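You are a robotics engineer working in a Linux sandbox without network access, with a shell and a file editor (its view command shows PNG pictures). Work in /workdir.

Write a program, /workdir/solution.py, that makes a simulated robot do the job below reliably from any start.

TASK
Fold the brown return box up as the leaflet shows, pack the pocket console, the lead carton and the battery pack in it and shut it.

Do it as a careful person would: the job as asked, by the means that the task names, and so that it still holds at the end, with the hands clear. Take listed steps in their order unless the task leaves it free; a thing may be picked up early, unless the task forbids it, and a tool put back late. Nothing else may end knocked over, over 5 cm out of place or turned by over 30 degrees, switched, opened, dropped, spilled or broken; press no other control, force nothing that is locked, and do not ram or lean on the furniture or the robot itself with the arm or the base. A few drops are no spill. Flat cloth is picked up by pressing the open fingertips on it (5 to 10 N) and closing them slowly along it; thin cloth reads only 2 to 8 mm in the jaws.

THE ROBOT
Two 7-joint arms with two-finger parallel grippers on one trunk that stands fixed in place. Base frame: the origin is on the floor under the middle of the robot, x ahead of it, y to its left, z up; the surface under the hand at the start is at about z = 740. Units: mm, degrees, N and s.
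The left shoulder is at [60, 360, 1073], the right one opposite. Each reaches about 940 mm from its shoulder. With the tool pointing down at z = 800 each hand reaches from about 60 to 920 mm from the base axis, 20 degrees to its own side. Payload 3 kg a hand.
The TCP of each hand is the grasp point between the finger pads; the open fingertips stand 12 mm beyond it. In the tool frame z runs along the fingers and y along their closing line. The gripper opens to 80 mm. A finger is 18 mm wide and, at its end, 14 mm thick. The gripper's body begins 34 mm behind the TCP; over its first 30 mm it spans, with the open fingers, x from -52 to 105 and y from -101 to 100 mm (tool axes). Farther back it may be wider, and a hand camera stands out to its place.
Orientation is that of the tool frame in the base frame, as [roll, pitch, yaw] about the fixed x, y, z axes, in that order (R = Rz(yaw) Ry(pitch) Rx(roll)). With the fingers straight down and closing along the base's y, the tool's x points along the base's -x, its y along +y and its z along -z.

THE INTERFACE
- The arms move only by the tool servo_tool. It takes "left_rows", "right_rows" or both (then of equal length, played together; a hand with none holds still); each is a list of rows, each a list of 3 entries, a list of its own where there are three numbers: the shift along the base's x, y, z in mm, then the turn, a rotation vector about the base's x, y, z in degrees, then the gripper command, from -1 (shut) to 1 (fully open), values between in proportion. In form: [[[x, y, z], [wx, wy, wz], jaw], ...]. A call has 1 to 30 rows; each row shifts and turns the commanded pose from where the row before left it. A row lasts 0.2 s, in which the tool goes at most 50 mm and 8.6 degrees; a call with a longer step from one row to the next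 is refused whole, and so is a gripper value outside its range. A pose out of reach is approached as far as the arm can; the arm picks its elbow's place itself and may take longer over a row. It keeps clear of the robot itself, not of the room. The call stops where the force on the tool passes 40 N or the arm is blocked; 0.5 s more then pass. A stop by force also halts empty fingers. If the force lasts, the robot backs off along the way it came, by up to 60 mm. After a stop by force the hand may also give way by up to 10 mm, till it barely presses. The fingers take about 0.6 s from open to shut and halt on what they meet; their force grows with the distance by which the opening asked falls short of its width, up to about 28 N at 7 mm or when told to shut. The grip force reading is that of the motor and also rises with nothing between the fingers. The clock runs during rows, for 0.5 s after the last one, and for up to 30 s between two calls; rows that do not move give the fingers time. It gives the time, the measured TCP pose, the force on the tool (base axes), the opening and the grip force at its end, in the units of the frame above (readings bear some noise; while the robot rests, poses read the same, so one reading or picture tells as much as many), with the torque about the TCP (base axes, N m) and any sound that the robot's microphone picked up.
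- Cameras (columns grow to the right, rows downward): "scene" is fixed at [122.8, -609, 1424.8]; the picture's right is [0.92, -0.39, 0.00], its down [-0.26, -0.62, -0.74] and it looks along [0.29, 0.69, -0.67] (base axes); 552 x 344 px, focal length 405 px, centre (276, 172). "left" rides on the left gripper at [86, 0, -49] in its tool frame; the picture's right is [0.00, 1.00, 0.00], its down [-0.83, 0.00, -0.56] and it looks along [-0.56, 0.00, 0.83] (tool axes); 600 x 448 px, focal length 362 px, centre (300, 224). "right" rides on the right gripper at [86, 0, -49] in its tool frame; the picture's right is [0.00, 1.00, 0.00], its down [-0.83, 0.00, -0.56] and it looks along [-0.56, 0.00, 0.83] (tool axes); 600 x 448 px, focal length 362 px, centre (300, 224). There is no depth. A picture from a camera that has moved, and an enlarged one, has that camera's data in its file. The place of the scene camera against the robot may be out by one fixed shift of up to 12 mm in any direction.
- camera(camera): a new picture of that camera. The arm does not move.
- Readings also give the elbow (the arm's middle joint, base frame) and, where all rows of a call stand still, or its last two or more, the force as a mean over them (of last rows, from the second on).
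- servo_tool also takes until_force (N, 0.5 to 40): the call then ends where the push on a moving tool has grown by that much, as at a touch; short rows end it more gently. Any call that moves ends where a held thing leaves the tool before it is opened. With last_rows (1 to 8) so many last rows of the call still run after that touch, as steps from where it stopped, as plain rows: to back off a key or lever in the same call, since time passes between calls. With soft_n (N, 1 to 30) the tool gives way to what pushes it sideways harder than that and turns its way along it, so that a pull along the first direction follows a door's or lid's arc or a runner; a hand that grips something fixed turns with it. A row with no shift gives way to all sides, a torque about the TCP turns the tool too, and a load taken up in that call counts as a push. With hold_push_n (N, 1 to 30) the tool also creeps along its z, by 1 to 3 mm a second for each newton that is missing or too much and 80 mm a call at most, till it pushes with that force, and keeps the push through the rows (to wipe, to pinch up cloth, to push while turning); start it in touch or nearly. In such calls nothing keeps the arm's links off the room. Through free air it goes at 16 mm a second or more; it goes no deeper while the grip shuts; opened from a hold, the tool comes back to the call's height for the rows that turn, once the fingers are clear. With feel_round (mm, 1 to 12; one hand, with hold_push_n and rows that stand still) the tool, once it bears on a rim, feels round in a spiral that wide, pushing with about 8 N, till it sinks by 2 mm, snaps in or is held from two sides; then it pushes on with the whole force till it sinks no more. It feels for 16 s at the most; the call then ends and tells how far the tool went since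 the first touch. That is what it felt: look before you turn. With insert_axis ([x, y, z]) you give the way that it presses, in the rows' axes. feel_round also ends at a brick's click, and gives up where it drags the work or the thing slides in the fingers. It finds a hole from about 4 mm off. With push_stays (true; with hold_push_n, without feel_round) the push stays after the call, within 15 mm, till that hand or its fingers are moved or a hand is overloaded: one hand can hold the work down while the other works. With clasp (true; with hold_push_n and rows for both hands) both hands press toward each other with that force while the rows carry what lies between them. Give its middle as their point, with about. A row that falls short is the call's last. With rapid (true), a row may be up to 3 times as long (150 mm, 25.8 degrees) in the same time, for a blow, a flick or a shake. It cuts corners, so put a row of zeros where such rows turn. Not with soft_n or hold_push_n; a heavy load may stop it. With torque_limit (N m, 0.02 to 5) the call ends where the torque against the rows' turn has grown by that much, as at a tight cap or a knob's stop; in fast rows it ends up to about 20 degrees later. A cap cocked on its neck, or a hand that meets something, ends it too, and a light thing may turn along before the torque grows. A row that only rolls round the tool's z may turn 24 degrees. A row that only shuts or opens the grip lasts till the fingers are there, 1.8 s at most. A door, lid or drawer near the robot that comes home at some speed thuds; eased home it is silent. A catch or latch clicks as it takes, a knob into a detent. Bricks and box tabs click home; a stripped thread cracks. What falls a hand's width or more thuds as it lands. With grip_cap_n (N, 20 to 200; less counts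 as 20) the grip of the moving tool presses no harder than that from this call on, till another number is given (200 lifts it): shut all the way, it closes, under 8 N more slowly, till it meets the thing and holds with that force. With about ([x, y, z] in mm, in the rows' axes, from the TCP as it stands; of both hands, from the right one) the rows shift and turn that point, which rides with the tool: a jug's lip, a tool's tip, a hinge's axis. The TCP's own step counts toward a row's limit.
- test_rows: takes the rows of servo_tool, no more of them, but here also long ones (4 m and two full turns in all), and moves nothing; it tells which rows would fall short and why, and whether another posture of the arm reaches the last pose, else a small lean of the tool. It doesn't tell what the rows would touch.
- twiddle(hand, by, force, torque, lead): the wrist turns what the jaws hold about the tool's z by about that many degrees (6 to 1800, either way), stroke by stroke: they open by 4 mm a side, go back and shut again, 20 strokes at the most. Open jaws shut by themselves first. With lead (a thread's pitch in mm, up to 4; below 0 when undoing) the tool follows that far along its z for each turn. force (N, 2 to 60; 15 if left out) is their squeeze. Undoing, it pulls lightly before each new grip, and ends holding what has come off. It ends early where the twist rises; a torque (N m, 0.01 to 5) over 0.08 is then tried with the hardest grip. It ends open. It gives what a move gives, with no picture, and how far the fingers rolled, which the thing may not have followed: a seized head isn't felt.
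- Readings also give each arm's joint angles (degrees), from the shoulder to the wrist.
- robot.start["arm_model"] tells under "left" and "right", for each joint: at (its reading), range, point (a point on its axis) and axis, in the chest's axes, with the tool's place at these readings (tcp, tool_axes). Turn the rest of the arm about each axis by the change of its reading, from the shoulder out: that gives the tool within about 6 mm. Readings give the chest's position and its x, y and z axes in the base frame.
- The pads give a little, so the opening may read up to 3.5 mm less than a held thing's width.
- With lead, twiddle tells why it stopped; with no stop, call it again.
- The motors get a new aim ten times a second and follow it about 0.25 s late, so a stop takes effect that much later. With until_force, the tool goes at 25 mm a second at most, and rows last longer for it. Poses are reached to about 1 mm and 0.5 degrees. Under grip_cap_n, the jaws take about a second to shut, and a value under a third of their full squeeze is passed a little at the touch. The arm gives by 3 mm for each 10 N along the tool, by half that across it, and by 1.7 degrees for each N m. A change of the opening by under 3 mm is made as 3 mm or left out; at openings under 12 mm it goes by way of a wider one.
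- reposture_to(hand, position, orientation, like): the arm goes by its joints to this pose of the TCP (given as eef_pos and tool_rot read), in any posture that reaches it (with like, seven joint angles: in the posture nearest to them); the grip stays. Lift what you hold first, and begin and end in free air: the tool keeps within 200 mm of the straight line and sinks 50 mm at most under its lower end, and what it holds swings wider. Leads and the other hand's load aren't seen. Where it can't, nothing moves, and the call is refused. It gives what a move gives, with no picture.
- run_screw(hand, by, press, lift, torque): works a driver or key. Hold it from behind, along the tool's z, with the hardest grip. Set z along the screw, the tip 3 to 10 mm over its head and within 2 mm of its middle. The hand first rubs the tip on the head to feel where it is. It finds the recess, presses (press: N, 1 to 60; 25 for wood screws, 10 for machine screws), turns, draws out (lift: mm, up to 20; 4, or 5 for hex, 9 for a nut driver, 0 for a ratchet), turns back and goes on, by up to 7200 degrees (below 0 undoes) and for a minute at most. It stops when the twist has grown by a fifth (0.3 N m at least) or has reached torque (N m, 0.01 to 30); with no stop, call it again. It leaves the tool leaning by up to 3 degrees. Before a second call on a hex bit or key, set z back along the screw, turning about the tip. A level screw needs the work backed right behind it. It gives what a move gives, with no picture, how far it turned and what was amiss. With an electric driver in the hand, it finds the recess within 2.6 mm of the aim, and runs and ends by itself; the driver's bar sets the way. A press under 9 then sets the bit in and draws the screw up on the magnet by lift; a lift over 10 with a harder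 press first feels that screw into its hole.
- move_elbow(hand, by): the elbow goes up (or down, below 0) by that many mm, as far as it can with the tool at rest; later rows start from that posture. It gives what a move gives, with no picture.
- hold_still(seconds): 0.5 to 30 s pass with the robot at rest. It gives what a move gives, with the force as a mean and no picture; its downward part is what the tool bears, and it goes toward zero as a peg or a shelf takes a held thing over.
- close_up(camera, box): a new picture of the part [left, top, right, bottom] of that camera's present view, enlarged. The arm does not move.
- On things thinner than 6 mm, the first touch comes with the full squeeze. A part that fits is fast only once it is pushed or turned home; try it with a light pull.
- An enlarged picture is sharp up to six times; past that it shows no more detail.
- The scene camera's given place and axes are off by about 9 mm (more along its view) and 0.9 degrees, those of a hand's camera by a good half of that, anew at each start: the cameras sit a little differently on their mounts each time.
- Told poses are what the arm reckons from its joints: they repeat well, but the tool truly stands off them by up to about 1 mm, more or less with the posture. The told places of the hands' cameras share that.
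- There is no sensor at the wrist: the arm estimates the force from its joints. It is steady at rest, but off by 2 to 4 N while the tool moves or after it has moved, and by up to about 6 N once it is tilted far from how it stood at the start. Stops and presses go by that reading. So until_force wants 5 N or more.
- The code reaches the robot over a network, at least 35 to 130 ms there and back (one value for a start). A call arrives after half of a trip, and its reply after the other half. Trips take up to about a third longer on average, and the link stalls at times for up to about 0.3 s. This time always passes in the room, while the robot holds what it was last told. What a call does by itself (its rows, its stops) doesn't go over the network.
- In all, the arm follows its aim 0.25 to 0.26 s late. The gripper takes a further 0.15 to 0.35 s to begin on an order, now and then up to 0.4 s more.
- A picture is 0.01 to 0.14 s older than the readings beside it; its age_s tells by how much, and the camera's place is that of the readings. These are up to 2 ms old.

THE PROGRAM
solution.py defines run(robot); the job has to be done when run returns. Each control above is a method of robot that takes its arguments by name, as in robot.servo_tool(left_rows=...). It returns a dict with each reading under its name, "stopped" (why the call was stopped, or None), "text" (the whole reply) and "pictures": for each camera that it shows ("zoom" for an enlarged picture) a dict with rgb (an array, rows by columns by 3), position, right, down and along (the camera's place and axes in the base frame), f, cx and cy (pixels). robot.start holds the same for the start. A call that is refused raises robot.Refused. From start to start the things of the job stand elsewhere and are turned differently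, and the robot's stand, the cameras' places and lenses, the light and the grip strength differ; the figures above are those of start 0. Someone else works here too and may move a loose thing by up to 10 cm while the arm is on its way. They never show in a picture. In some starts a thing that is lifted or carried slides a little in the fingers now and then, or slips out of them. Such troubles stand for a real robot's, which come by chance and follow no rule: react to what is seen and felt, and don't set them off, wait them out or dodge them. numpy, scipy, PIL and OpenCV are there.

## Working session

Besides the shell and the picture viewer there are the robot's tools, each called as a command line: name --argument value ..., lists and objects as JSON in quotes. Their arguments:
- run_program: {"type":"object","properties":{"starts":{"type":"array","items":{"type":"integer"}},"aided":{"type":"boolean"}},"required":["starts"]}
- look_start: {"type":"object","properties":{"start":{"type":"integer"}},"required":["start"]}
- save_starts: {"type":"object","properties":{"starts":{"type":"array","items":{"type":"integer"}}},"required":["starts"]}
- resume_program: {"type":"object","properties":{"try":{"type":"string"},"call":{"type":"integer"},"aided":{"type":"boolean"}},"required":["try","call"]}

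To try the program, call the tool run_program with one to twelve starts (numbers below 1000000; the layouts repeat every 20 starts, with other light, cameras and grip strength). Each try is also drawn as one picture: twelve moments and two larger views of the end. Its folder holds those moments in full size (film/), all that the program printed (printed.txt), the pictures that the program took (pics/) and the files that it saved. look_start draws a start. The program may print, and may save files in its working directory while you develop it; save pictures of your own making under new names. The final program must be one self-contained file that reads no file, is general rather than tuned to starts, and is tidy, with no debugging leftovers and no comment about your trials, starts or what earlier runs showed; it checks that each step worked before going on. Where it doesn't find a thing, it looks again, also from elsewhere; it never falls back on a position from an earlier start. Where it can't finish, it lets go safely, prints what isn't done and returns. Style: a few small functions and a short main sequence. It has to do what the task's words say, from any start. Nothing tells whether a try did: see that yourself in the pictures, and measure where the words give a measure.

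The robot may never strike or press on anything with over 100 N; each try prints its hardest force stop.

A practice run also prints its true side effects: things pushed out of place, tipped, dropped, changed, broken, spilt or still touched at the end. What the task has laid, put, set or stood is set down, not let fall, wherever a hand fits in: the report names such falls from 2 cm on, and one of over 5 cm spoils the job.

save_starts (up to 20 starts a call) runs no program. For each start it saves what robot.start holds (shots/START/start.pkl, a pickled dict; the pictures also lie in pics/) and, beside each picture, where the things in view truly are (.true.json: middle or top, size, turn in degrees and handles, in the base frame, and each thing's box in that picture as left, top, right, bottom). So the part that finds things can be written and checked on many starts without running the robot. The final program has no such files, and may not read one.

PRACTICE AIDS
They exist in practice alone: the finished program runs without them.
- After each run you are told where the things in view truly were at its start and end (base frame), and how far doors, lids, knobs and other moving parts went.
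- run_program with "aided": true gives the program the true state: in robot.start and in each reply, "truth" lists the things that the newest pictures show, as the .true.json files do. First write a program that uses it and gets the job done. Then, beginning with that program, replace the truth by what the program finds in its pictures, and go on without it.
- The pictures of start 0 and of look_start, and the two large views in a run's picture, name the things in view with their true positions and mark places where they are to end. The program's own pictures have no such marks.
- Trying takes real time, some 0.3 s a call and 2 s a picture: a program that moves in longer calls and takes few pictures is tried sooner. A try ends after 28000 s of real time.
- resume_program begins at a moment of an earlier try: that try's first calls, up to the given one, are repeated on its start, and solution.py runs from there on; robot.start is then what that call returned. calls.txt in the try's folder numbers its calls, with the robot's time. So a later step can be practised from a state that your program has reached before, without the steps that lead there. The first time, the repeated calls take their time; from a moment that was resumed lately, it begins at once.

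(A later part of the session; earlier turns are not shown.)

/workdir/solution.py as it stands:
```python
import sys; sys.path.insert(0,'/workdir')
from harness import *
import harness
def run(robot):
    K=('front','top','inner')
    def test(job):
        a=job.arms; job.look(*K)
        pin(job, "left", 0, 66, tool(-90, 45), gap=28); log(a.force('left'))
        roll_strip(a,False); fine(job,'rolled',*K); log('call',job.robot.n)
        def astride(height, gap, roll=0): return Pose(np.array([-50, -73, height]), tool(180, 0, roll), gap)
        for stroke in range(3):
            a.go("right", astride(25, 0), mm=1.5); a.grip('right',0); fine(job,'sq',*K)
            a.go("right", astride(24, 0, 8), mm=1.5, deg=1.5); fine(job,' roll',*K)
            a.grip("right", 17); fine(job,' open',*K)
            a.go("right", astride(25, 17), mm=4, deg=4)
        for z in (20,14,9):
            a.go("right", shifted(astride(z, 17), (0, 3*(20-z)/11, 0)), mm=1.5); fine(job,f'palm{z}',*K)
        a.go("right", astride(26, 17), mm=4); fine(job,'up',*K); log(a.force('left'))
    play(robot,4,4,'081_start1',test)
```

```bash
cd /workdir; for r in 064 065 066 067 068 069; do echo "## $r"; sed -n '4,$p' runs/${r}_start36/solution.py | grep -v "play(\|import\|def astride\|def run\|def test" | cut -c1-190 | head -12; cut -c1-110 runs/${r}_start36/log.txt | grep -v "^==\|look\|CLOSE" | head -14; done
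```

```text
## 064
    trace('roll_front_wall','seat_tabs','fold_flap','fold_back_wall')
  #149 stopped in row 3 (right hand): the force on the tool passed its limit at 40 N (the readings are <fold_f
#153 roll_front_wall:774 l:(2,71,18) F(2,5,26) o28 r:(-50,-174,61) F(-2,-9,3) o0 ns=87 fs=90 nfe=84 ffe=84 nbe
#155 roll_front_wall:775 l:(2,71,18) F(2,5,27) o28 r:(-50,-207,48) F(1,1,1) o0 front=0 top=13 inner=2 (2,3)
#160 roll_front_wall:777 l:(2,70,18) F(2,4,26) o28 r:(-50,-76,61) F(0,-3,4) o55 fs=87 nfe=94 ffe=92 front=91 t
#162 roll_front_wall:779 l:(2,70,18) F(2,4,27) o28 r:(-52,-59,34) F(0,-1,3) o34 nfe=90 ffe=90 front=89 top=69 
  #163 stopped in row 2 (right hand): the held thing left the tool; the commanded pose is now the meas <fold_f
#165 roll_front_wall:781 l:(2,70,18) F(2,6,24) o28 r:(-51,-66,32) F(-3,0,2) o22 inner=93 (2,2)
#167 seat_tabs:789 l:(3,70,18) F(4,5,23) o28 r:(-50,-72,32) F(0,3,0) o9 inner=111 (2,1)
#169 seat_tabs:790 l:(3,69,18) F(3,5,24) o28 r:(-50,-72,32) F(2,4,0) o9  (2,1)
#171 seat_tabs:793 l:(2,69,18) F(3,4,24) o28 r:(-50,-73,32) F(2,4,-0) o14 top=65 (2,1)
#173 seat_tabs:794 l:(2,69,17) F(4,4,23) o28 r:(-50,-72,22) F(-2,0,13) o14  (2,1)
#175 seat_tabs:795 l:(2,69,17) F(4,4,23) o28 r:(-50,-73,22) F(-5,-3,15) o9 top=70 (2,1)
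#177 seat_tabs:796 l:(2,69,17) F(3,3,24) o28 r:(-50,-72,22) F(0,2,1) o14 top=66 (2,-0)
#179 seat_tabs:797 l:(2,69,17) F(4,4,23) o28 r:(-50,-72,22) F(-6,-0,20) o14 top=69 inner=107 (2,-0)
## 065
    arms=job.arms
    arms.aim['left']=arms.world(put((0,66,-4),tool(-90,45),28,(-9,0,12))); arms.resync('right'); arms.aim['right']=arms.world(Pose(np.array([-50,-73.5,32]),tool(),0))
    for gap in (11,10,12):
        arms.go('right',astride(28,16)); arms.grip('right',gap); peek(job,f'gap {gap} {arms.opening("right")}')
        for z in (19,15): arms.go('right',astride(z,gap),mm=1.5); peek(job,f'z {z}')
        if 'click' in arms.heard: break
    arms.go('right',astride(12,gap),mm=1.5); peek(job,'z 12')
    arms.go("right", astride(30, 40), mm=4); peek(job,'open')
#145 gap 11 10.9 l:(2,69,17) F(3,4,24) o28 r:(-50,-72,29) F(1,3,1) o11 ns=88 fs=88 nfe=90 ffe=90 nbe=83 fbe=84
#147 z 19 l:(2,69,17) F(4,4,23) o28 r:(-50,-72,22) F(-5,-1,11) o11  (2,1)
#149 z 15 l:(2,69,17) F(4,4,23) o28 r:(-50,-72,22) F(-4,-2,17) o11 top=68 inner=110 (2,1)
#152 gap 10 9.6 l:(2,69,18) F(3,3,24) o28 r:(-49,-73,28) F(-0,0,-1) o10 top=64 inner=115 (2,-0)
#154 z 19 l:(2,69,18) F(3,3,23) o28 r:(-50,-73,22) F(-2,-3,10) o10  (2,-0)
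#156 z 15 l:(2,69,18) F(3,3,23) o28 r:(-49,-72,22) F(-4,-5,18) o10 top=67 inner=111 (2,-0)
#159 gap 12 12.2 l:(2,68,18) F(3,3,24) o28 r:(-50,-72,28) F(-1,3,-0) o12 top=63 (2,-0)
#161 z 19 l:(2,68,18) F(3,3,23) o28 r:(-49,-72,22) F(-4,-1,9) o12 top=65 (2,-0)
#163 z 15 l:(2,68,18) F(3,3,23) o28 r:(-49,-72,22) F(-5,-2,16) o12 top=68 inner=108 (2,-0)
#165 z 12 l:(2,68,18) F(4,3,22) o28 r:(-49,-72,22) F(-7,-5,24) o12  (2,-0)
#167 open l:(2,68,18) F(3,3,24) o28 r:(-50,-72,30) F(0,2,1) o40 top=59 inner=97 (2,-0)
## 066
    trace('roll_front_wall','seat_tabs','fold_flap','fold_back_wall')
#152 roll_front_wall:774 l:(3,68,18) F(1,2,21) o28 r:(-49,-176,59) F(-4,-10,3) o0 ns=87 fs=88 nfe=84 ffe=83 nb
#154 roll_front_wall:775 l:(3,68,18) F(0,2,22) o28 r:(-49,-209,47) F(-2,0,-1) o0 front=0 top=4 inner=-0 (2,7)
#159 roll_front_wall:777 l:(3,69,18) F(1,2,23) o28 r:(-50,-78,58) F(2,-0,-1) o56 nbe=97 fbe=90 top=16 inner=5 
#161 roll_front_wall:779 l:(3,69,17) F(1,3,22) o28 r:(-51,-75,62) F(-1,1,2) o26  (1,10)
#163 roll_front_wall:780 l:(3,69,17) F(1,3,22) o28 r:(-51,-77,44) F(2,-2,3) o26 nfe=82 top=12 (1,10)
#165 roll_front_wall:781 l:(3,69,17) F(1,3,22) o28 r:(-51,-75,43) F(1,1,1) o26  (1,10)
#167 roll_front_wall:782 l:(3,69,17) F(1,2,22) o28 r:(-51,-61,31) F(-1,-0,1) o33  (1,10)
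#169 roll_front_wall:783 l:(3,69,17) F(1,3,22) o28 r:(-51,-67,31) F(-0,-2,1) o22  (1,10)
  #170 stopped in row 3 (left hand): the force on the tool passed its limit at 40 N (the readings are  <fold_f
PRINT Looking again: a move was stopped: stopped in row 3 (left hand): the force on the tool passed its limit 
FAILED the front wall's tabs have not clicked home
## 067
    trace('pry_strip','roll_strip','seat_tabs','fold_flap','fold_back_wall')
  #149 stopped in row 4 (right hand): the force on the tool passed its limit at 40 N (the readings are <fold_f
#154 pry_strip:774 l:(2,70,17) F(3,6,22) o28 r:(-49,-152,65) F(-0,-4,4) o0 ns=87 fs=88 nfe=84 ffe=83 nbe=85 fb
#156 pry_strip:776 l:(2,70,17) F(3,6,22) o28 r:(-49,-152,65) F(-0,-4,4) o0  (1,6)
#158 pry_strip:777 l:(2,70,17) F(3,7,22) o28 r:(-50,-205,62) F(-1,1,-1) o0 top=30 inner=6 (1,5)
#165 roll_strip:789 l:(1,68,17) F(-2,-0,27) o28 r:(-51,-208,27) F(-2,-0,-0) o0  (0,-0)
#170 roll_strip:791 l:(1,69,17) F(1,1,24) o28 r:(-50,-78,61) F(2,-0,4) o56 ns=85 nfe=92 ffe=91 front=89 top=59
#172 roll_strip:794 l:(1,69,17) F(1,1,24) o28 r:(-51,-75,65) F(-0,-1,5) o26  (1,1)
#174 roll_strip:795 l:(1,69,17) F(1,2,24) o28 r:(-51,-74,51) F(-0,0,16) o28 ns=89 top=85 inner=26 (1,1)
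#176 roll_strip:796 l:(2,69,17) F(1,2,24) o28 r:(-51,-74,49) F(-0,-0,13) o27 top=91 (1,1)
#178 roll_strip:797 l:(2,69,17) F(1,1,25) o28 r:(-51,-61,35) F(-0,1,4) o34 nfe=90 inner=51 (1,1)
#180 roll_strip:798 l:(2,69,17) F(1,2,24) o28 r:(-51,-66,33) F(-1,2,2) o23 inner=67 (1,1)
#182 seat_tabs:806 l:(2,69,18) F(1,-0,24) o28 r:(-50,-71,34) F(1,7,1) o15 top=76 inner=94 (1,-0)
#184 seat_tabs:807 l:(2,68,18) F(1,-1,24) o28 r:(-50,-72,34) F(1,5,3) o14 inner=96 (1,-0)
PRINT Looking again: the front wall is not doubled over
## 068
    arms=job.arms; arms.place=np.array([454.,126,-1]); K=('front','top','inner')
    arms.aim['left']=arms.world(put((0,66,-4),tool(-90,45),28,(-9,0,12))); arms.aim['right']=arms.world(astride(32,0))
    fine(job,'start',*K)
    arms.grip('right',16); fine(job,'open',*K)
    arms.go('right',astride(24,16)); arms.grip('right',0); fine(job,'low pinch',*K)
    arms.go('right',astride(24,0,-74,5),mm=1,deg=1); fine(job,'roll5',*K)
    arms.go('right',astride(24,0,-73,0),mm=1,deg=1); fine(job,'roll0',*K)
    arms.grip('right',30); fine(job,'open',*K)
    arms.go('right',astride(80,30)); arms.go('right',astride(80,0,-69)); arms.go('right',astride(70,0,-69),mm=3); fine(job,'above',*K)
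    for z in (66,63,60,58): arms.go('right',astride(z,0,-69+(66-z)/5),mm=1); fine(job,f'press {z}',*K)
    arms.go('right',astride(90,0,-69)); fine(job,'up',*K)
start r [-51.  -72.2  32.7] (1,-0,3) 9.1 30.8 [90.0, 70.6, 109.5]
open r [-51.2 -72.5  31.7] (0,-0,-0) 16.1 0.0 [89.8, 69.6, 108.7]
low pinch r [-51.3 -72.6  24.5] (-2,-1,-0) 9.1 31.3 [90.0, 69.9, 110.2]
roll5 r [-51.1 -72.7  25.5] (-2,1,4) 9.6 32.0 [90.5, 73.1, 107.1]
roll0 r [-50.9 -73.   24.7] (-2,-3,2) 9.1 30.3 [90.0, 70.4, 109.7]
open r [-50.9 -72.   24.7] (-1,-2,1) 30.2 0.1 [89.8, 69.6, 108.7]
above r [-51.3 -68.7  70.5] (0,-0,-1) 0.0 22.7 [89.8, 69.6, 108.6]
press 66 r [-50.5 -68.2  68.3] (-1,-1,5) 0.0 23.5 [89.8, 69.6, 108.5]
press 63 r [-49.7 -67.3  67. ] (-1,-1,9) 0.0 23.0 [89.8, 69.7, 108.4]
press 60 r [-49.7 -67.2  66.8] (-1,-2,16) 0.0 23.2 [89.8, 69.7, 108.3]
press 58 r [-49.7 -67.1  66.6] (-3,-3,21) 0.0 23.1 [89.8, 69.8, 108.2]
up r [-51.  -69.3  89.5] (0,-2,2) 0.0 23.1 [89.7, 69.7, 108.3]
## 069
    arms=job.arms; arms.place=np.array([454.,126,-1]); K=('front','top','inner')
    arms.aim['left']=arms.world(put((0,66,-4),tool(-90,45),28,(-9,0,12))); arms.aim['right']=arms.world(astride(32,0))
    arms.grip('right',16)
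    for k in range(3):
        arms.go('right',astride(25,16),deg=4); arms.grip('right',0); fine(job,'pinch',*K)
        arms.go('right',astride(24,0,-73,8),deg=1.5); fine(job,'roll',*K)
        arms.grip('right',17); fine(job,'open',*K)
    arms.go('right',astride(25,16),deg=4); arms.go('right',astride(13,16,-72),mm=1.5); fine(job,'palm',*K)
    arms.go('right',astride(80,30)); arms.go('right',astride(80,0,-69)); arms.go('right',astride(70,0,-69),mm=3); fine(job,'above',*K)
    for z in (60,57): arms.go('right',astride(z,0,-69+(66-z)/5),mm=1); fine(job,f'press {z}',*K)
    arms.go('right',astride(90,0,-69)); fine(job,'up',*K)
pinch r [-51.3 -72.5  25.1] (0,-1,-0) 9.1 30.9 [90.0, 70.2, 109.9]
roll r [-51.  -72.4  25.8] (-4,-2,3) 10.4 31.9 [90.5, 74.0, 106.3]
open r [-51.1 -72.2  25.7] (-1,-1,1) 17.2 0.2 [89.7, 72.7, 106.1]
pinch r [-50.5 -73.   24.7] (-3,-1,0) 9.1 31.5 [89.9, 73.4, 106.8]
roll r [-50.6 -72.5  25.5] (-2,-4,3) 10.4 31.1 [90.5, 76.7, 103.7]
open r [-50.9 -72.3  25.8] (-1,-1,1) 16.9 0.0 [89.7, 73.9, 105.0]
pinch r [-50.5 -73.1  24.7] (1,-2,1) 9.4 30.7 [89.9, 74.9, 105.3]
roll r [-50.5 -72.6  25. ] (-1,-4,4) 10.4 30.5 [90.5, 78.1, 102.3]
open r [-51.  -72.2  25. ] (-1,-1,2) 17.2 0.1 [89.6, 76.0, 103.0]
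  #166 heard: click, click <>
palm r [-50.1 -71.2  20.6] (-3,-4,19) 17.2 0.1 [90.5, 81.5, 97.6]
above r [-51.1 -69.1  70.3] (-0,-1,1) 0.0 23.0 [89.5, 81.8, 97.4]
press 60 r [-50.7 -67.8  66.3] (-3,-4,18) 0.0 23.3 [90.5, 81.9, 97.2]
press 57 r [-50.6 -67.6  66.1] (-6,-7,27) 0.0 23.1 [90.6, 85.6, 93.6]
```

```bash
cd /workdir && ls && wc -l src/*.py && cat src/b_arms.py
```

```text
__pycache__
build.sh
dev.py
harness.py
l
l2
ll
pics
pm
prog.py
runs
shots
solution.py
src
start0
tmp
  124 src/a_geometry.py
  151 src/b_arms.py
  163 src/c_seeing.py
  195 src/d_job.py
  297 src/e_folding.py
  182 src/f_packing.py
   50 src/g_main.py
 1162 total
# ---------------------------------------------------------------- the arms

class Arms:
    """Moves the hands through poses that are given in a frame on the table (self.place)."""

    def __init__(self, robot):
        self.robot, self.now, self.heard = robot, robot.start, ""
        self.place = np.zeros(3)
        self.aim = {hand: self.measured(hand) for hand in HANDS}

    def measured(self, hand):
        R = Rotation.from_euler("xyz", self.now[hand + "_tool_rot"], degrees=True).as_matrix()
        return Pose(np.array(self.now[hand + "_eef_pos"], float), R, self.opening(hand))

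    def opening(self, hand):
        return self.now[hand + "_opening"]

    def local(self, pose):
        return Pose(to_frame(self.place, pose.p), turn([0, 0, -self.place[2]]) @ pose.R, pose.gap)

    def world(self, pose):
        return Pose(to_base(self.place, pose.p), turn([0, 0, self.place[2]]) @ pose.R, pose.gap)

    def at(self, hand):
        return self.local(self.measured(hand))

    def aimed(self, hand):
        return self.local(self.aim[hand])

    def force(self, hand):
        return np.array(self.now[hand + "_force"]) @ turn([0, 0, self.place[2]])

    def note(self, reply):
        self.now = reply
        self.heard += str(reply.get("heard") or "")

    def resync(self, hand):
        self.aim[hand] = self.measured(hand)._replace(gap=self.aim[hand].gap)

    def steps(self, hand, path, mm, deg):
        """The path, cut into base frame poses that lie a row apart."""
        last, poses = self.aim[hand], []
        for goal in map(self.world, path):
            shift, spin = goal.p - last.p, turn_between(last.R, goal.R)
            count = int(max(np.linalg.norm(shift) / mm, np.linalg.norm(spin) / deg)) + 1
            poses += [Pose(last.p + shift * k, turn(spin * k) @ last.R, goal.gap) for k in np.arange(1, count + 1) / count]
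            last = goal
        return poses

    def rows(self, hand, poses):
        rows = []
        for pose in poses:
            last, self.aim[hand] = self.aim[hand], pose
            rows.append([(pose.p - last.p).tolist(), turn_between(last.R, pose.R).tolist(),
                         float(np.clip(pose.gap / 40 - 1, -1, 1))])
        return rows

    def move(self, mm=40, deg=8, left=(), right=(), carrying=False, **options):
        """Plays the hands' paths together. False if a touch that was asked for ended them.

        Slow work in touch goes on after a jolt, such as a fingertip gets as it skims the table."""
        jolts = 2 if mm < 7 and "until_force" not in options else 0
        paths = {hand: self.steps(hand, path, mm, deg) for hand, path in zip(HANDS, (left, right)) if len(path)}
        while any(paths.values()):
            count = min(30, max(map(len, paths.values())))
            parts = {hand: (poses + (poses[-1:] or [self.aim[hand]]) * count)[:count] for hand, poses in paths.items()}
            self.note(self.robot.servo_tool(**{hand + "_rows": self.rows(hand, parts[hand]) for hand in parts}, **options))
            stop = self.now["stopped"]
            if stop and (not carrying if "held thing" in stop else jolts > 0):
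                paths, jolts = self.remainder(paths, parts), jolts - 1
                continue
            short = [hand for hand in parts if f"{hand} hand out of reach" in self.now["text"]]
            for hand in HANDS if stop else short:
                self.resync(hand)
            if stop and "until_force" in options:
                return False
            if stop or short:
                raise Trouble(f"a move was stopped: {stop}" if stop else f"the {short[0]} hand fell short")
            paths = {hand: poses[count:] for hand, poses in paths.items()}
        return True

    def remainder(self, paths, parts):
        """What is left of the paths after a jolt, or card that sprang out of the jaws, has ended a call."""
        done = np.argmin(sum(np.linalg.norm([pose.p - self.measured(hand).p for pose in parts[hand]], axis=1)
                             for hand in parts))
        rest = {hand: paths.get(hand, [])[done:] or [self.aim[hand]] for hand in HANDS}
        for hand in HANDS:
            self.resync(hand)
        return {hand: self.steps(hand, [self.local(poses[0])], 2, 4) + poses[1:] for hand, poses in rest.items()}

    def go(self, hand, *path, **options):
        return self.move(**{hand: path}, **options)

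    def travel(self, height=115, carrying=False, **goals):
        """Up to a height, across and down to the goals. A hand turns on its own side of the other,
        and comes nearer only when the other has left."""
        paths = {}
        for hand in set(HANDS) - set(goals):
            self.give_way(hand, goals[OTHER[hand]])
        for hand, goal in goals.items():
            start, end = raised(self.aimed(hand), height), raised(goal, height)
            spin, side = np.linalg.norm(turn_between(start.R, end.R)), SIDE[hand]
            paths[hand] = [start, end, goal]
            if spin > 40:
                fence = side * self.aimed(OTHER[hand]).p[1] + 270
                if len(goals) == 2:
                    fence = (fence + side * start.p[1]) / 2
                spot = (start.p + end.p) / 2
                spot[1] = side * max(side * spot[1], fence)
                spot[0] += max(450 - to_base(self.place, spot)[0], 0)
                turns = [start.R] * int(side * start.p[1] < fence) + [tool()] * int(spin > 140) + [end.R]
                paths[hand][1:1] = [Pose(spot, R, end.gap) for R in turns]
        if len(goals) == 2:
            inward = {hand: SIDE[hand] * (path[-3].p[1] - path[-1].p[1]) > 0 for hand, path in paths.items()}
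            self.move(**{hand: path[:-1 - inward[hand]] for hand, path in paths.items()})
            paths = {hand: path[-2:] for hand, path in paths.items()}
        self.move(carrying=carrying, **{hand: path + path[-1:] for hand, path in paths.items()})
        self.trim(carrying, **goals)

    def trim(self, carrying=False, **goals):
        """Touches shift the robot's commanded pose a little; in free air this takes the error out."""
        for hand in goals:
            self.resync(hand)
        off = {hand: [goal] for hand, goal in goals.items() if np.linalg.norm(goal.p - self.at(hand).p) > 1}
        self.move(carrying=carrying, **off)

    def give_way(self, hand, goal):
        """Moves an idle hand aside from the other's goal."""
        idle, side = self.aimed(hand), SIDE[hand]
        lack = min(side * goal.p[1] + 290, 430) - side * idle.p[1]
        if idle.p[2] > 150 and lack > 0:
            self.go(hand, shifted(idle, (0, side * lack, 0)))

    def untwist(self, hand):
        """Brings an arm whose elbow has wandered back to a plain posture; the hand is in free air."""
        if abs(self.now[hand + "_joint angles"][2]) > 45:
            pose = self.aim[hand]
            with suppress(self.robot.Refused):
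                self.note(self.robot.reposture_to(
                    hand=hand, position=pose.p.tolist(), like=[20, 10, 0, 130, 0, 50, 20],
                    orientation=Rotation.from_matrix(pose.R).as_euler("xyz", degrees=True).tolist()))
                self.resync(hand)

    def grip(self, hand, gap, **options):
        self.go(hand, shifted(self.aimed(hand), gap=gap), mm=5, **options)
        return self.opening(hand)

    def wait(self, seconds):
        self.note(self.robot.hold_still(seconds=seconds))
```

```bash
cd /workdir && cat src/a_geometry.py src/d_job.py
```

```text
"""Folds the brown return box, packs the console, the carton and the battery in it and shuts it.

Lengths are in mm, angles in degrees. The box frame has its origin on the table under the middle of
the base: u runs along the front wall, away from the robot, v towards the lid and z up.
"""
from collections import namedtuple
from contextlib import contextmanager, suppress

import cv2
import numpy as np
from scipy import ndimage, optimize
from scipy.spatial.transform import Rotation

TABLE = 740.0
HANDS = ("left", "right")
SIDE = {"left": 1, "right": -1}
OTHER = {"left": "right", "right": "left"}
Pose = namedtuple("Pose", "p R gap")


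class Trouble(Exception):
    """A step did not work."""


# ---------------------------------------------------------------- geometry

def unit(angle):
    return np.array([np.cos(np.radians(angle)), np.sin(np.radians(angle))])


def turn(vector):
    return cv2.Rodrigues(np.radians(np.asarray(vector, float)))[0]


def turn_between(start, end):
    return Rotation.from_matrix(end @ start.T).as_rotvec(degrees=True)


def wrap(angle, period=360):
    return (angle + period / 2) % period - period / 2


def tool(heading=180, lean=0, roll=0):
    """Fingers down, camera towards heading; the hand leans away from the camera and rolls sideways."""
    return turn([0, 0, heading]) @ turn([roll, 0, 0]) @ turn([0, -lean, 0]) @ np.diag([1.0, -1, -1])


def put(point, R, gap, part=(0, 0, 12)):
    """The pose that brings a part of the hand (in tool axes; the fingertips' middle) to a point."""
    return Pose(np.asarray(point, float) - R @ np.asarray(part, float), R, gap)


def shifted(pose, by=(0, 0, 0), gap=None):
    return Pose(pose.p + by, pose.R, pose.gap if gap is None else gap)


def raised(pose, height):
    return shifted(pose, (0, 0, max(height - pose.p[2], 0)))


def to_base(place, points):
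    """Points of a frame on the table at place (x, y, yaw), in the base frame."""
    return np.asarray(points, float) @ turn([0, 0, place[2]]).T + [place[0], place[1], TABLE]


def to_frame(place, points):
    return (np.asarray(points, float) - [place[0], place[1], TABLE]) @ turn([0, 0, place[2]])


def block(xs, ys, zs):
    return np.array([[(x, y, z) for x, y in ((xs[0], ys[0]), (xs[1], ys[0]), (xs[1], ys[1]), (xs[0], ys[1]))]
                     for z in zs], float)


# ---------------------------------------------------------------- the box

def strip(half, v0, v1, end=None):
    return [(-half, v0), (half, v0), (end or half, v1), (-(end or half), v1)]


def make_panels():
    """Name -> (parent, a point of the crease, its axis, outline on the flat blank)."""
    panels = {
        "base": (None, (0, 0), (1, 0), strip(96.5, -76.5, 76.5)),
        "front": ("base", (0, -76.5), (-1, 0), strip(98, -76.5, -127.5)),
        "top": ("front", (0, -127.5), (-1, 0), strip(94, -127.5, -134.5)),
        "inner": ("top", (0, -134.5), (-1, 0), strip(94, -134.5, -183, 91.5)),
        "back": ("base", (0, 76.5), (1, 0), strip(96.5, 76.5, 127.5)),
        "lid": ("back", (0, 127.5), (1, 0), strip(93, 127.5, 270.5)),
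        "flap": ("lid", (0, 270.5), (1, 0), strip(87.5, 270.5, 314.5, 75.5)),
    }
    for name, s in (("near", -1), ("far", 1)):
        def mirrored(points, t=1):
            return [(s * u, t * v) for u, v in points]
        panels[name + " tab"] = ("inner", (0, -183), (-1, 0), mirrored([(36, -183), (71, -183), (71, -186), (36, -186)]))
        panels[name + " side"] = ("base", (s * 96.5, 0), (0, -s), mirrored([(96.5, -73), (148, -73), (148, 73), (96.5, 73)]))
        panels[name + " wing"] = ("lid", (s * 91.5, 0), (0, -s), mirrored(
            [(91.5, 133), (103, 137), (116, 148), (135.5, 181), (135.5, 249), (91.5, 265.5)]))
        for end, t in (("front", -1), ("back", 1)):
            panels[f"{name} {end} ear"] = (name + " side", (0, t * 73), (t, 0), mirrored(
                [(99, 73), (146, 73), (146, 113), (136, 132.7), (99, 132.7)], t))
    return panels


PANELS = make_panels()
PLACE = ("x", "y", "yaw")


def place_of(state):
    return np.array([state[key] for key in PLACE])


def box_solids(state):
    """Both faces of every panel in the base frame, for a state of place and crease angles."""
    frames, solids = {None: (np.eye(3), np.zeros(3))}, []
    for name, (parent, point, axis, outline) in PANELS.items():
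        R, shift = frames[parent]
        own, pivot = turn(np.array([*axis, 0]) * state.get(name, 0)), np.array([*point, 1.5])
        frames[name] = R, shift = R @ own, R @ (pivot - own @ pivot) + shift
        faces = np.array([[(u, v, z) for u, v in outline] for z in (0, 3)])
        solids.append(to_base(place_of(state), faces @ R.T + shift))
    return solids


# ---------------------------------------------------------------- knowing where things are

class Job:
    """The robot and what it knows: its cameras' mounts, the box's state and the room on the table."""

    def __init__(self, robot):
        self.robot, self.arms = robot, Arms(robot)
        self.mounts, self.mats = {hand: np.zeros(6) for hand in HANDS}, {}
        self.box, self.room = {}, {}

    def shoot(self, hand):
        shot = Shot(self.robot.camera(camera=hand)["pictures"][hand], self.mounts[hand])
        shot.sort_tints(self.mats.setdefault(hand, np.median(shot.greens(), 0)))
        return shot

    def shoot_from(self, **poses):
        self.arms.travel(height=240, **poses)
        for hand in poses:
            self.arms.untwist(hand)
        return [self.shoot(hand) for hand in poses]

    def search(self, shots, yaws):
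        gain = table_map(shots, "card") - 2 * table_map(shots, "mat", "board")
        self.box, score = best_match(gain, box_solids, self.box, yaws)
        return score

    def measure(self, shots, creases=(), shapes=({},), mounts=()):
        """Fits the box's place and these creases to the shots. False if it doesn't explain them."""
        looks, place = [card_look(shot) for shot in shots], dict(x=14, y=14, yaw=5)
        states = [{**dict.fromkeys(creases, 0), **self.box, **shape} for shape in shapes]
        self.box = settle(shots, looks, box_solids, states, {**place, **dict.fromkeys(creases, 100)})
        self.box, support = fit(shots, looks, box_solids, self.box, {**place, **dict.fromkeys(creases, 20)}, mounts)
        masks = [shot.silhouette(box_solids(self.box)) for shot in shots]
        bare = sum((mask * outside).sum() for mask, (_, _, outside) in zip(masks, looks)) / (np.sum(masks) + 1)
        return support > 60 and bare < .04

    def look(self, *creases, v=70, shapes=({},)):
        """Measures the box from above and from the front, and searches for it if it has moved. Gives the shots."""
        for aside in (0, 0, 90, -90):
            shots = self.shoot_from(left=view((0, v + aside, 0)), right=view((0, v + aside - 70, 0), 264, 45))
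            found = self.measure(shots, creases, shapes)
            if not found and self.search(shots[:1], self.box["yaw"] + np.arange(-40, 41, 4)) > .3:
                found = self.measure(shots, creases, shapes)
            moved = np.linalg.norm(place_of(self.box)[:2] - self.arms.place[:2])
            self.arms.place = place_of(self.box)
            if found and moved < 60:
                return shots
        raise Trouble("the box is not seen clearly")

    def survey(self):
        """Finds the flat blank, calibrates the cameras on it and maps the table."""
        shots = []
        for lean, x, y in ((28, 450, 210), (0, 500, 210), (28, 600, 330)):
            shots += self.shoot_from(**{hand: Pose(np.array([x, SIDE[hand] * y, 330]), tool(180, lean), 0)
                                        for hand in HANDS})
            if len(shots) > 2 and self.search(shots, range(-180, 180, 4)) > .6:
                break
        else:
            raise Trouble("the flat box is not found")
        self.measure(shots)
        self.arms.place = np.array([*to_base(place_of(self.box), (0, 40, 0))[:2], 0])
        aside = Pose(np.array([-40, -400, 330]), tool(), 0)
        self.arms.travel(right=aside)
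        for target, heading, tilt in (((0, -30, 0), 115, 25), ((0, 10, 0), 235, 20)):
            shots += self.shoot_from(left=view(target, heading, tilt))
        shots += self.shoot_from(left=view((0, 40, 0)), right=view((0, -40, 0), 250, 45))
        if not self.measure(shots, mounts=list(self.mounts.values())):
            raise Trouble("the flat box does not match the leaflet's")
        self.arms.place = place_of(self.box)
        self.map_room(shots)

    def map_room(self, shots):
        """Signed distances to the table's near edge, to the order board and to tall things."""
        def largest(mask):
            labels, _ = ndimage.label(ndimage.binary_opening(mask, iterations=2))
            return labels == np.bincount(labels[labels > 0], minlength=2)[1:].argmax() + 1

        def distance(mask):
            return CELL * (ndimage.distance_transform_edt(~mask) - ndimage.distance_transform_edt(mask))

        mat = table_map(shots, "mat") > .5
        blank = painted(mat.shape, [(solid[..., :2] - GRID[0, 0]) / CELL for solid in box_solids(self.box)]) > 0
        free = largest(mat | ndimage.binary_dilation(blank, iterations=3))
        near_mat = ndimage.binary_fill_holes(ndimage.binary_dilation(free, iterations=8))
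        blue = largest((table_map(shots, "board", height=8) > .5) & near_mat)
        board = painted(mat.shape, [np.argwhere(blue)[:, ::-1]] if blue.any() else []) > 0
        rows = (free & mat).sum(1) > 40
        edge = np.percentile(GRID[0, (free & mat)[rows].argmax(1), 0], 25) - CELL / 2
        self.room = {"edge": GRID[..., 0] - edge, "board": distance(board),
                     "tall": distance(~free & ~ndimage.binary_dilation(board, iterations=5) & (GRID[..., 0] > edge + 150))}

    def room_at(self, kind, points):
        return sample(self.room[kind], (np.asarray(points)[..., :2] - GRID[0, 0]) / CELL)


# ---------------------------------------------------------------- making room to work

LEANING = {"left": tool(-90, 30), "right": tool(90, 30)}
OUTWARD = tool(-90, -10)

# What each stage needs, in the box frame: points on the table, a fingertip's place that is either
# clear on it or clear off it, points off the board, points clear of tall things, poses in reach, and
# the turn that suits the wrists.
FRONT_RIM = [(-150, 0), (-150, -130), (-92, -186), (-46, -186), (0, -186), (46, -186), (92, -186), (150, -130), (150, 0)]
TRAY_NEEDS = dict(
    edge=[(-100, -76), (-100, 76), (-55, -170), (-55, 210)], finger=(-160, -30), board=FRONT_RIM + [(-28, -228), (0, -228)],
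    tall=[(210, -150), (210, -75), (210, 0), (210, 75), (210, 150), (140, 250), (80, 315)],
    left=[((-120, 115, 38), tool()), ((120, 0, 12), tool()), ((0, 200, 12), LEANING["left"])],
    right=[((105, -85, 38), tool()), ((-15, -60, 60), tool()), ((-15, -215, 12), tool())], yaw=-5)
LID_NEEDS = dict(
    edge=[(-100, -76), (-100, 76), (-75, 270), (-50, 335)], finger=(-148, 200),
    board=[(-105, -88), (-35, -88), (35, -88), (105, -88), (-105, 0), (105, 0)],
    tall=[(160, -80), (160, 30), (200, 110), (200, 215), (200, 320), (40, 430)],
    left=[((-45, 326, 12), tool()), ((-20, 90, 200), tool()), ((130, 215, 12), tool())],
    right=[((28, 195, 17), LEANING["right"]), ((-72, 200, 30), OUTWARD), ((45, 28, 100), tool()),
           ((10, -125, 60), tool(90, 70))], yaw=3)


def margins(job, needs, places):
    """By how many mm each place (x, y, yaw) meets the tightest of the needs."""
    def turned(vectors):
        u, v = np.asarray(vectors, float).reshape(-1, 2).T
        cos, sin = unit(places[:, 2:])
        return np.dstack([u * cos - v * sin, u * sin + v * cos])

    def room(kind, points):
        return job.room_at(kind, places[:, None, :2] + turned(points))

    parts = [room(kind, needs[kind]).min(1) for kind in ("edge", "board", "tall")]
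    parts.append(abs(room("edge", needs["finger"])[:, 0]) - 8)
    for hand in HANDS:
        shoulder = np.add(job.robot.start["arm_model"][hand]["point"][0], job.robot.start["chest position"])
        for point, R in needs[hand]:
            wrist = point - 207 * R[:, 2]
            arm = np.insert(places[:, :2] + turned(wrist[:2])[:, 0], 2, TABLE + wrist[2], 1) - shoulder
            along = (arm * np.insert(turned(R[:2, 2])[:, 0], 2, R[2, 2], 1)).sum(1)
            stretch = np.hypot(np.sqrt((arm ** 2).sum(1) - along ** 2) - 88, along)
            parts += [700 - stretch, stretch - 235]
    return np.min(parts, 0)


def make_room(job, needs, slide):
    """Slides the box to where a stage can be done, unless it lies well enough."""
    places = np.mgrid[380:660:6, -40:300:6, -15:13:3].reshape(3, -1).T.astype(float)

    def merit(places):
        way = np.linalg.norm(places[:, :2] - job.arms.place[:2], axis=1)
        return np.minimum(margins(job, needs, places), 16) - .6 * abs(places[:, 2] - needs["yaw"]) - .03 * way

    for _ in range(3):
        merits = merit(places)
        if merit(job.arms.place[None])[0] > merits.max() - 4:
            return
        with recovering(job):
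            slide(job, np.linspace(job.arms.place, places[merits.argmax()], 9))
            job.arms.place = places[merits.argmax()]
            job.box.update(zip(PLACE, job.arms.place))
        job.look()


def slide_blank(job, way):
    """Moves the flat blank along a way of places, under the fingertips of both hands."""
    for bow in range(0, 81, 20):
        bent = way + np.outer(np.sin(np.linspace(0, np.pi, len(way))), (0, bow, 0))
        if job.room_at("board", [to_base(place, np.insert(FRONT_RIM, 2, 0, 1)) for place in bent[1:-1]]).min() > 6:
            way = bent
            break
    spots, paths = {"left": (25, 190, -1), "right": (0, -70, -1)}, {}
    for hand, spot in spots.items():
        R = tool(180 - way[0][2], 0, 15 * SIDE[hand])
        paths[hand] = [put(to_frame(way[0], to_base(place, spot)), R, 0, (0, 14 * SIDE[hand], 12)) for place in way]
    job.arms.travel(**{hand: shifted(path[0], (0, 0, 12)) for hand, path in paths.items()})
    job.arms.move(mm=3, **{hand: path[:1] for hand, path in paths.items()})
    job.arms.move(mm=10, **paths)


def slide_tray(job, way):
    """Moves the tray along a way of places, by its front wall."""
    grip = Pose(np.array([0, -73, 42]), tool(), 40)
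    job.arms.travel(right=grip)
    job.arms.grip("right", 0)
    job.arms.go("right", *(Pose(to_frame(way[0], to_base(place, grip.p)), tool(180 + place[2] - way[0][2]), 0)
                           for place in way), mm=12, deg=3)
    job.arms.grip("right", 40)


def pin(job, hand, u, v, R, gap=70, top=3, force=18):
    """Presses the card down with the fingertips."""
    lowest = (-9 * np.sign(R[2, 0].round(2)), 0, 12)
    job.arms.travel(height=top + 90, **{hand: put((u, v, top + 5), R, gap, lowest)})
    idle = job.arms.force(hand)[2]
    for depth in (6, 8, 11, 14):
        job.arms.go(hand, put((u, v, top - depth), R, gap, lowest), mm=3)
        if job.arms.force(hand)[2] - idle > force:
            return
```

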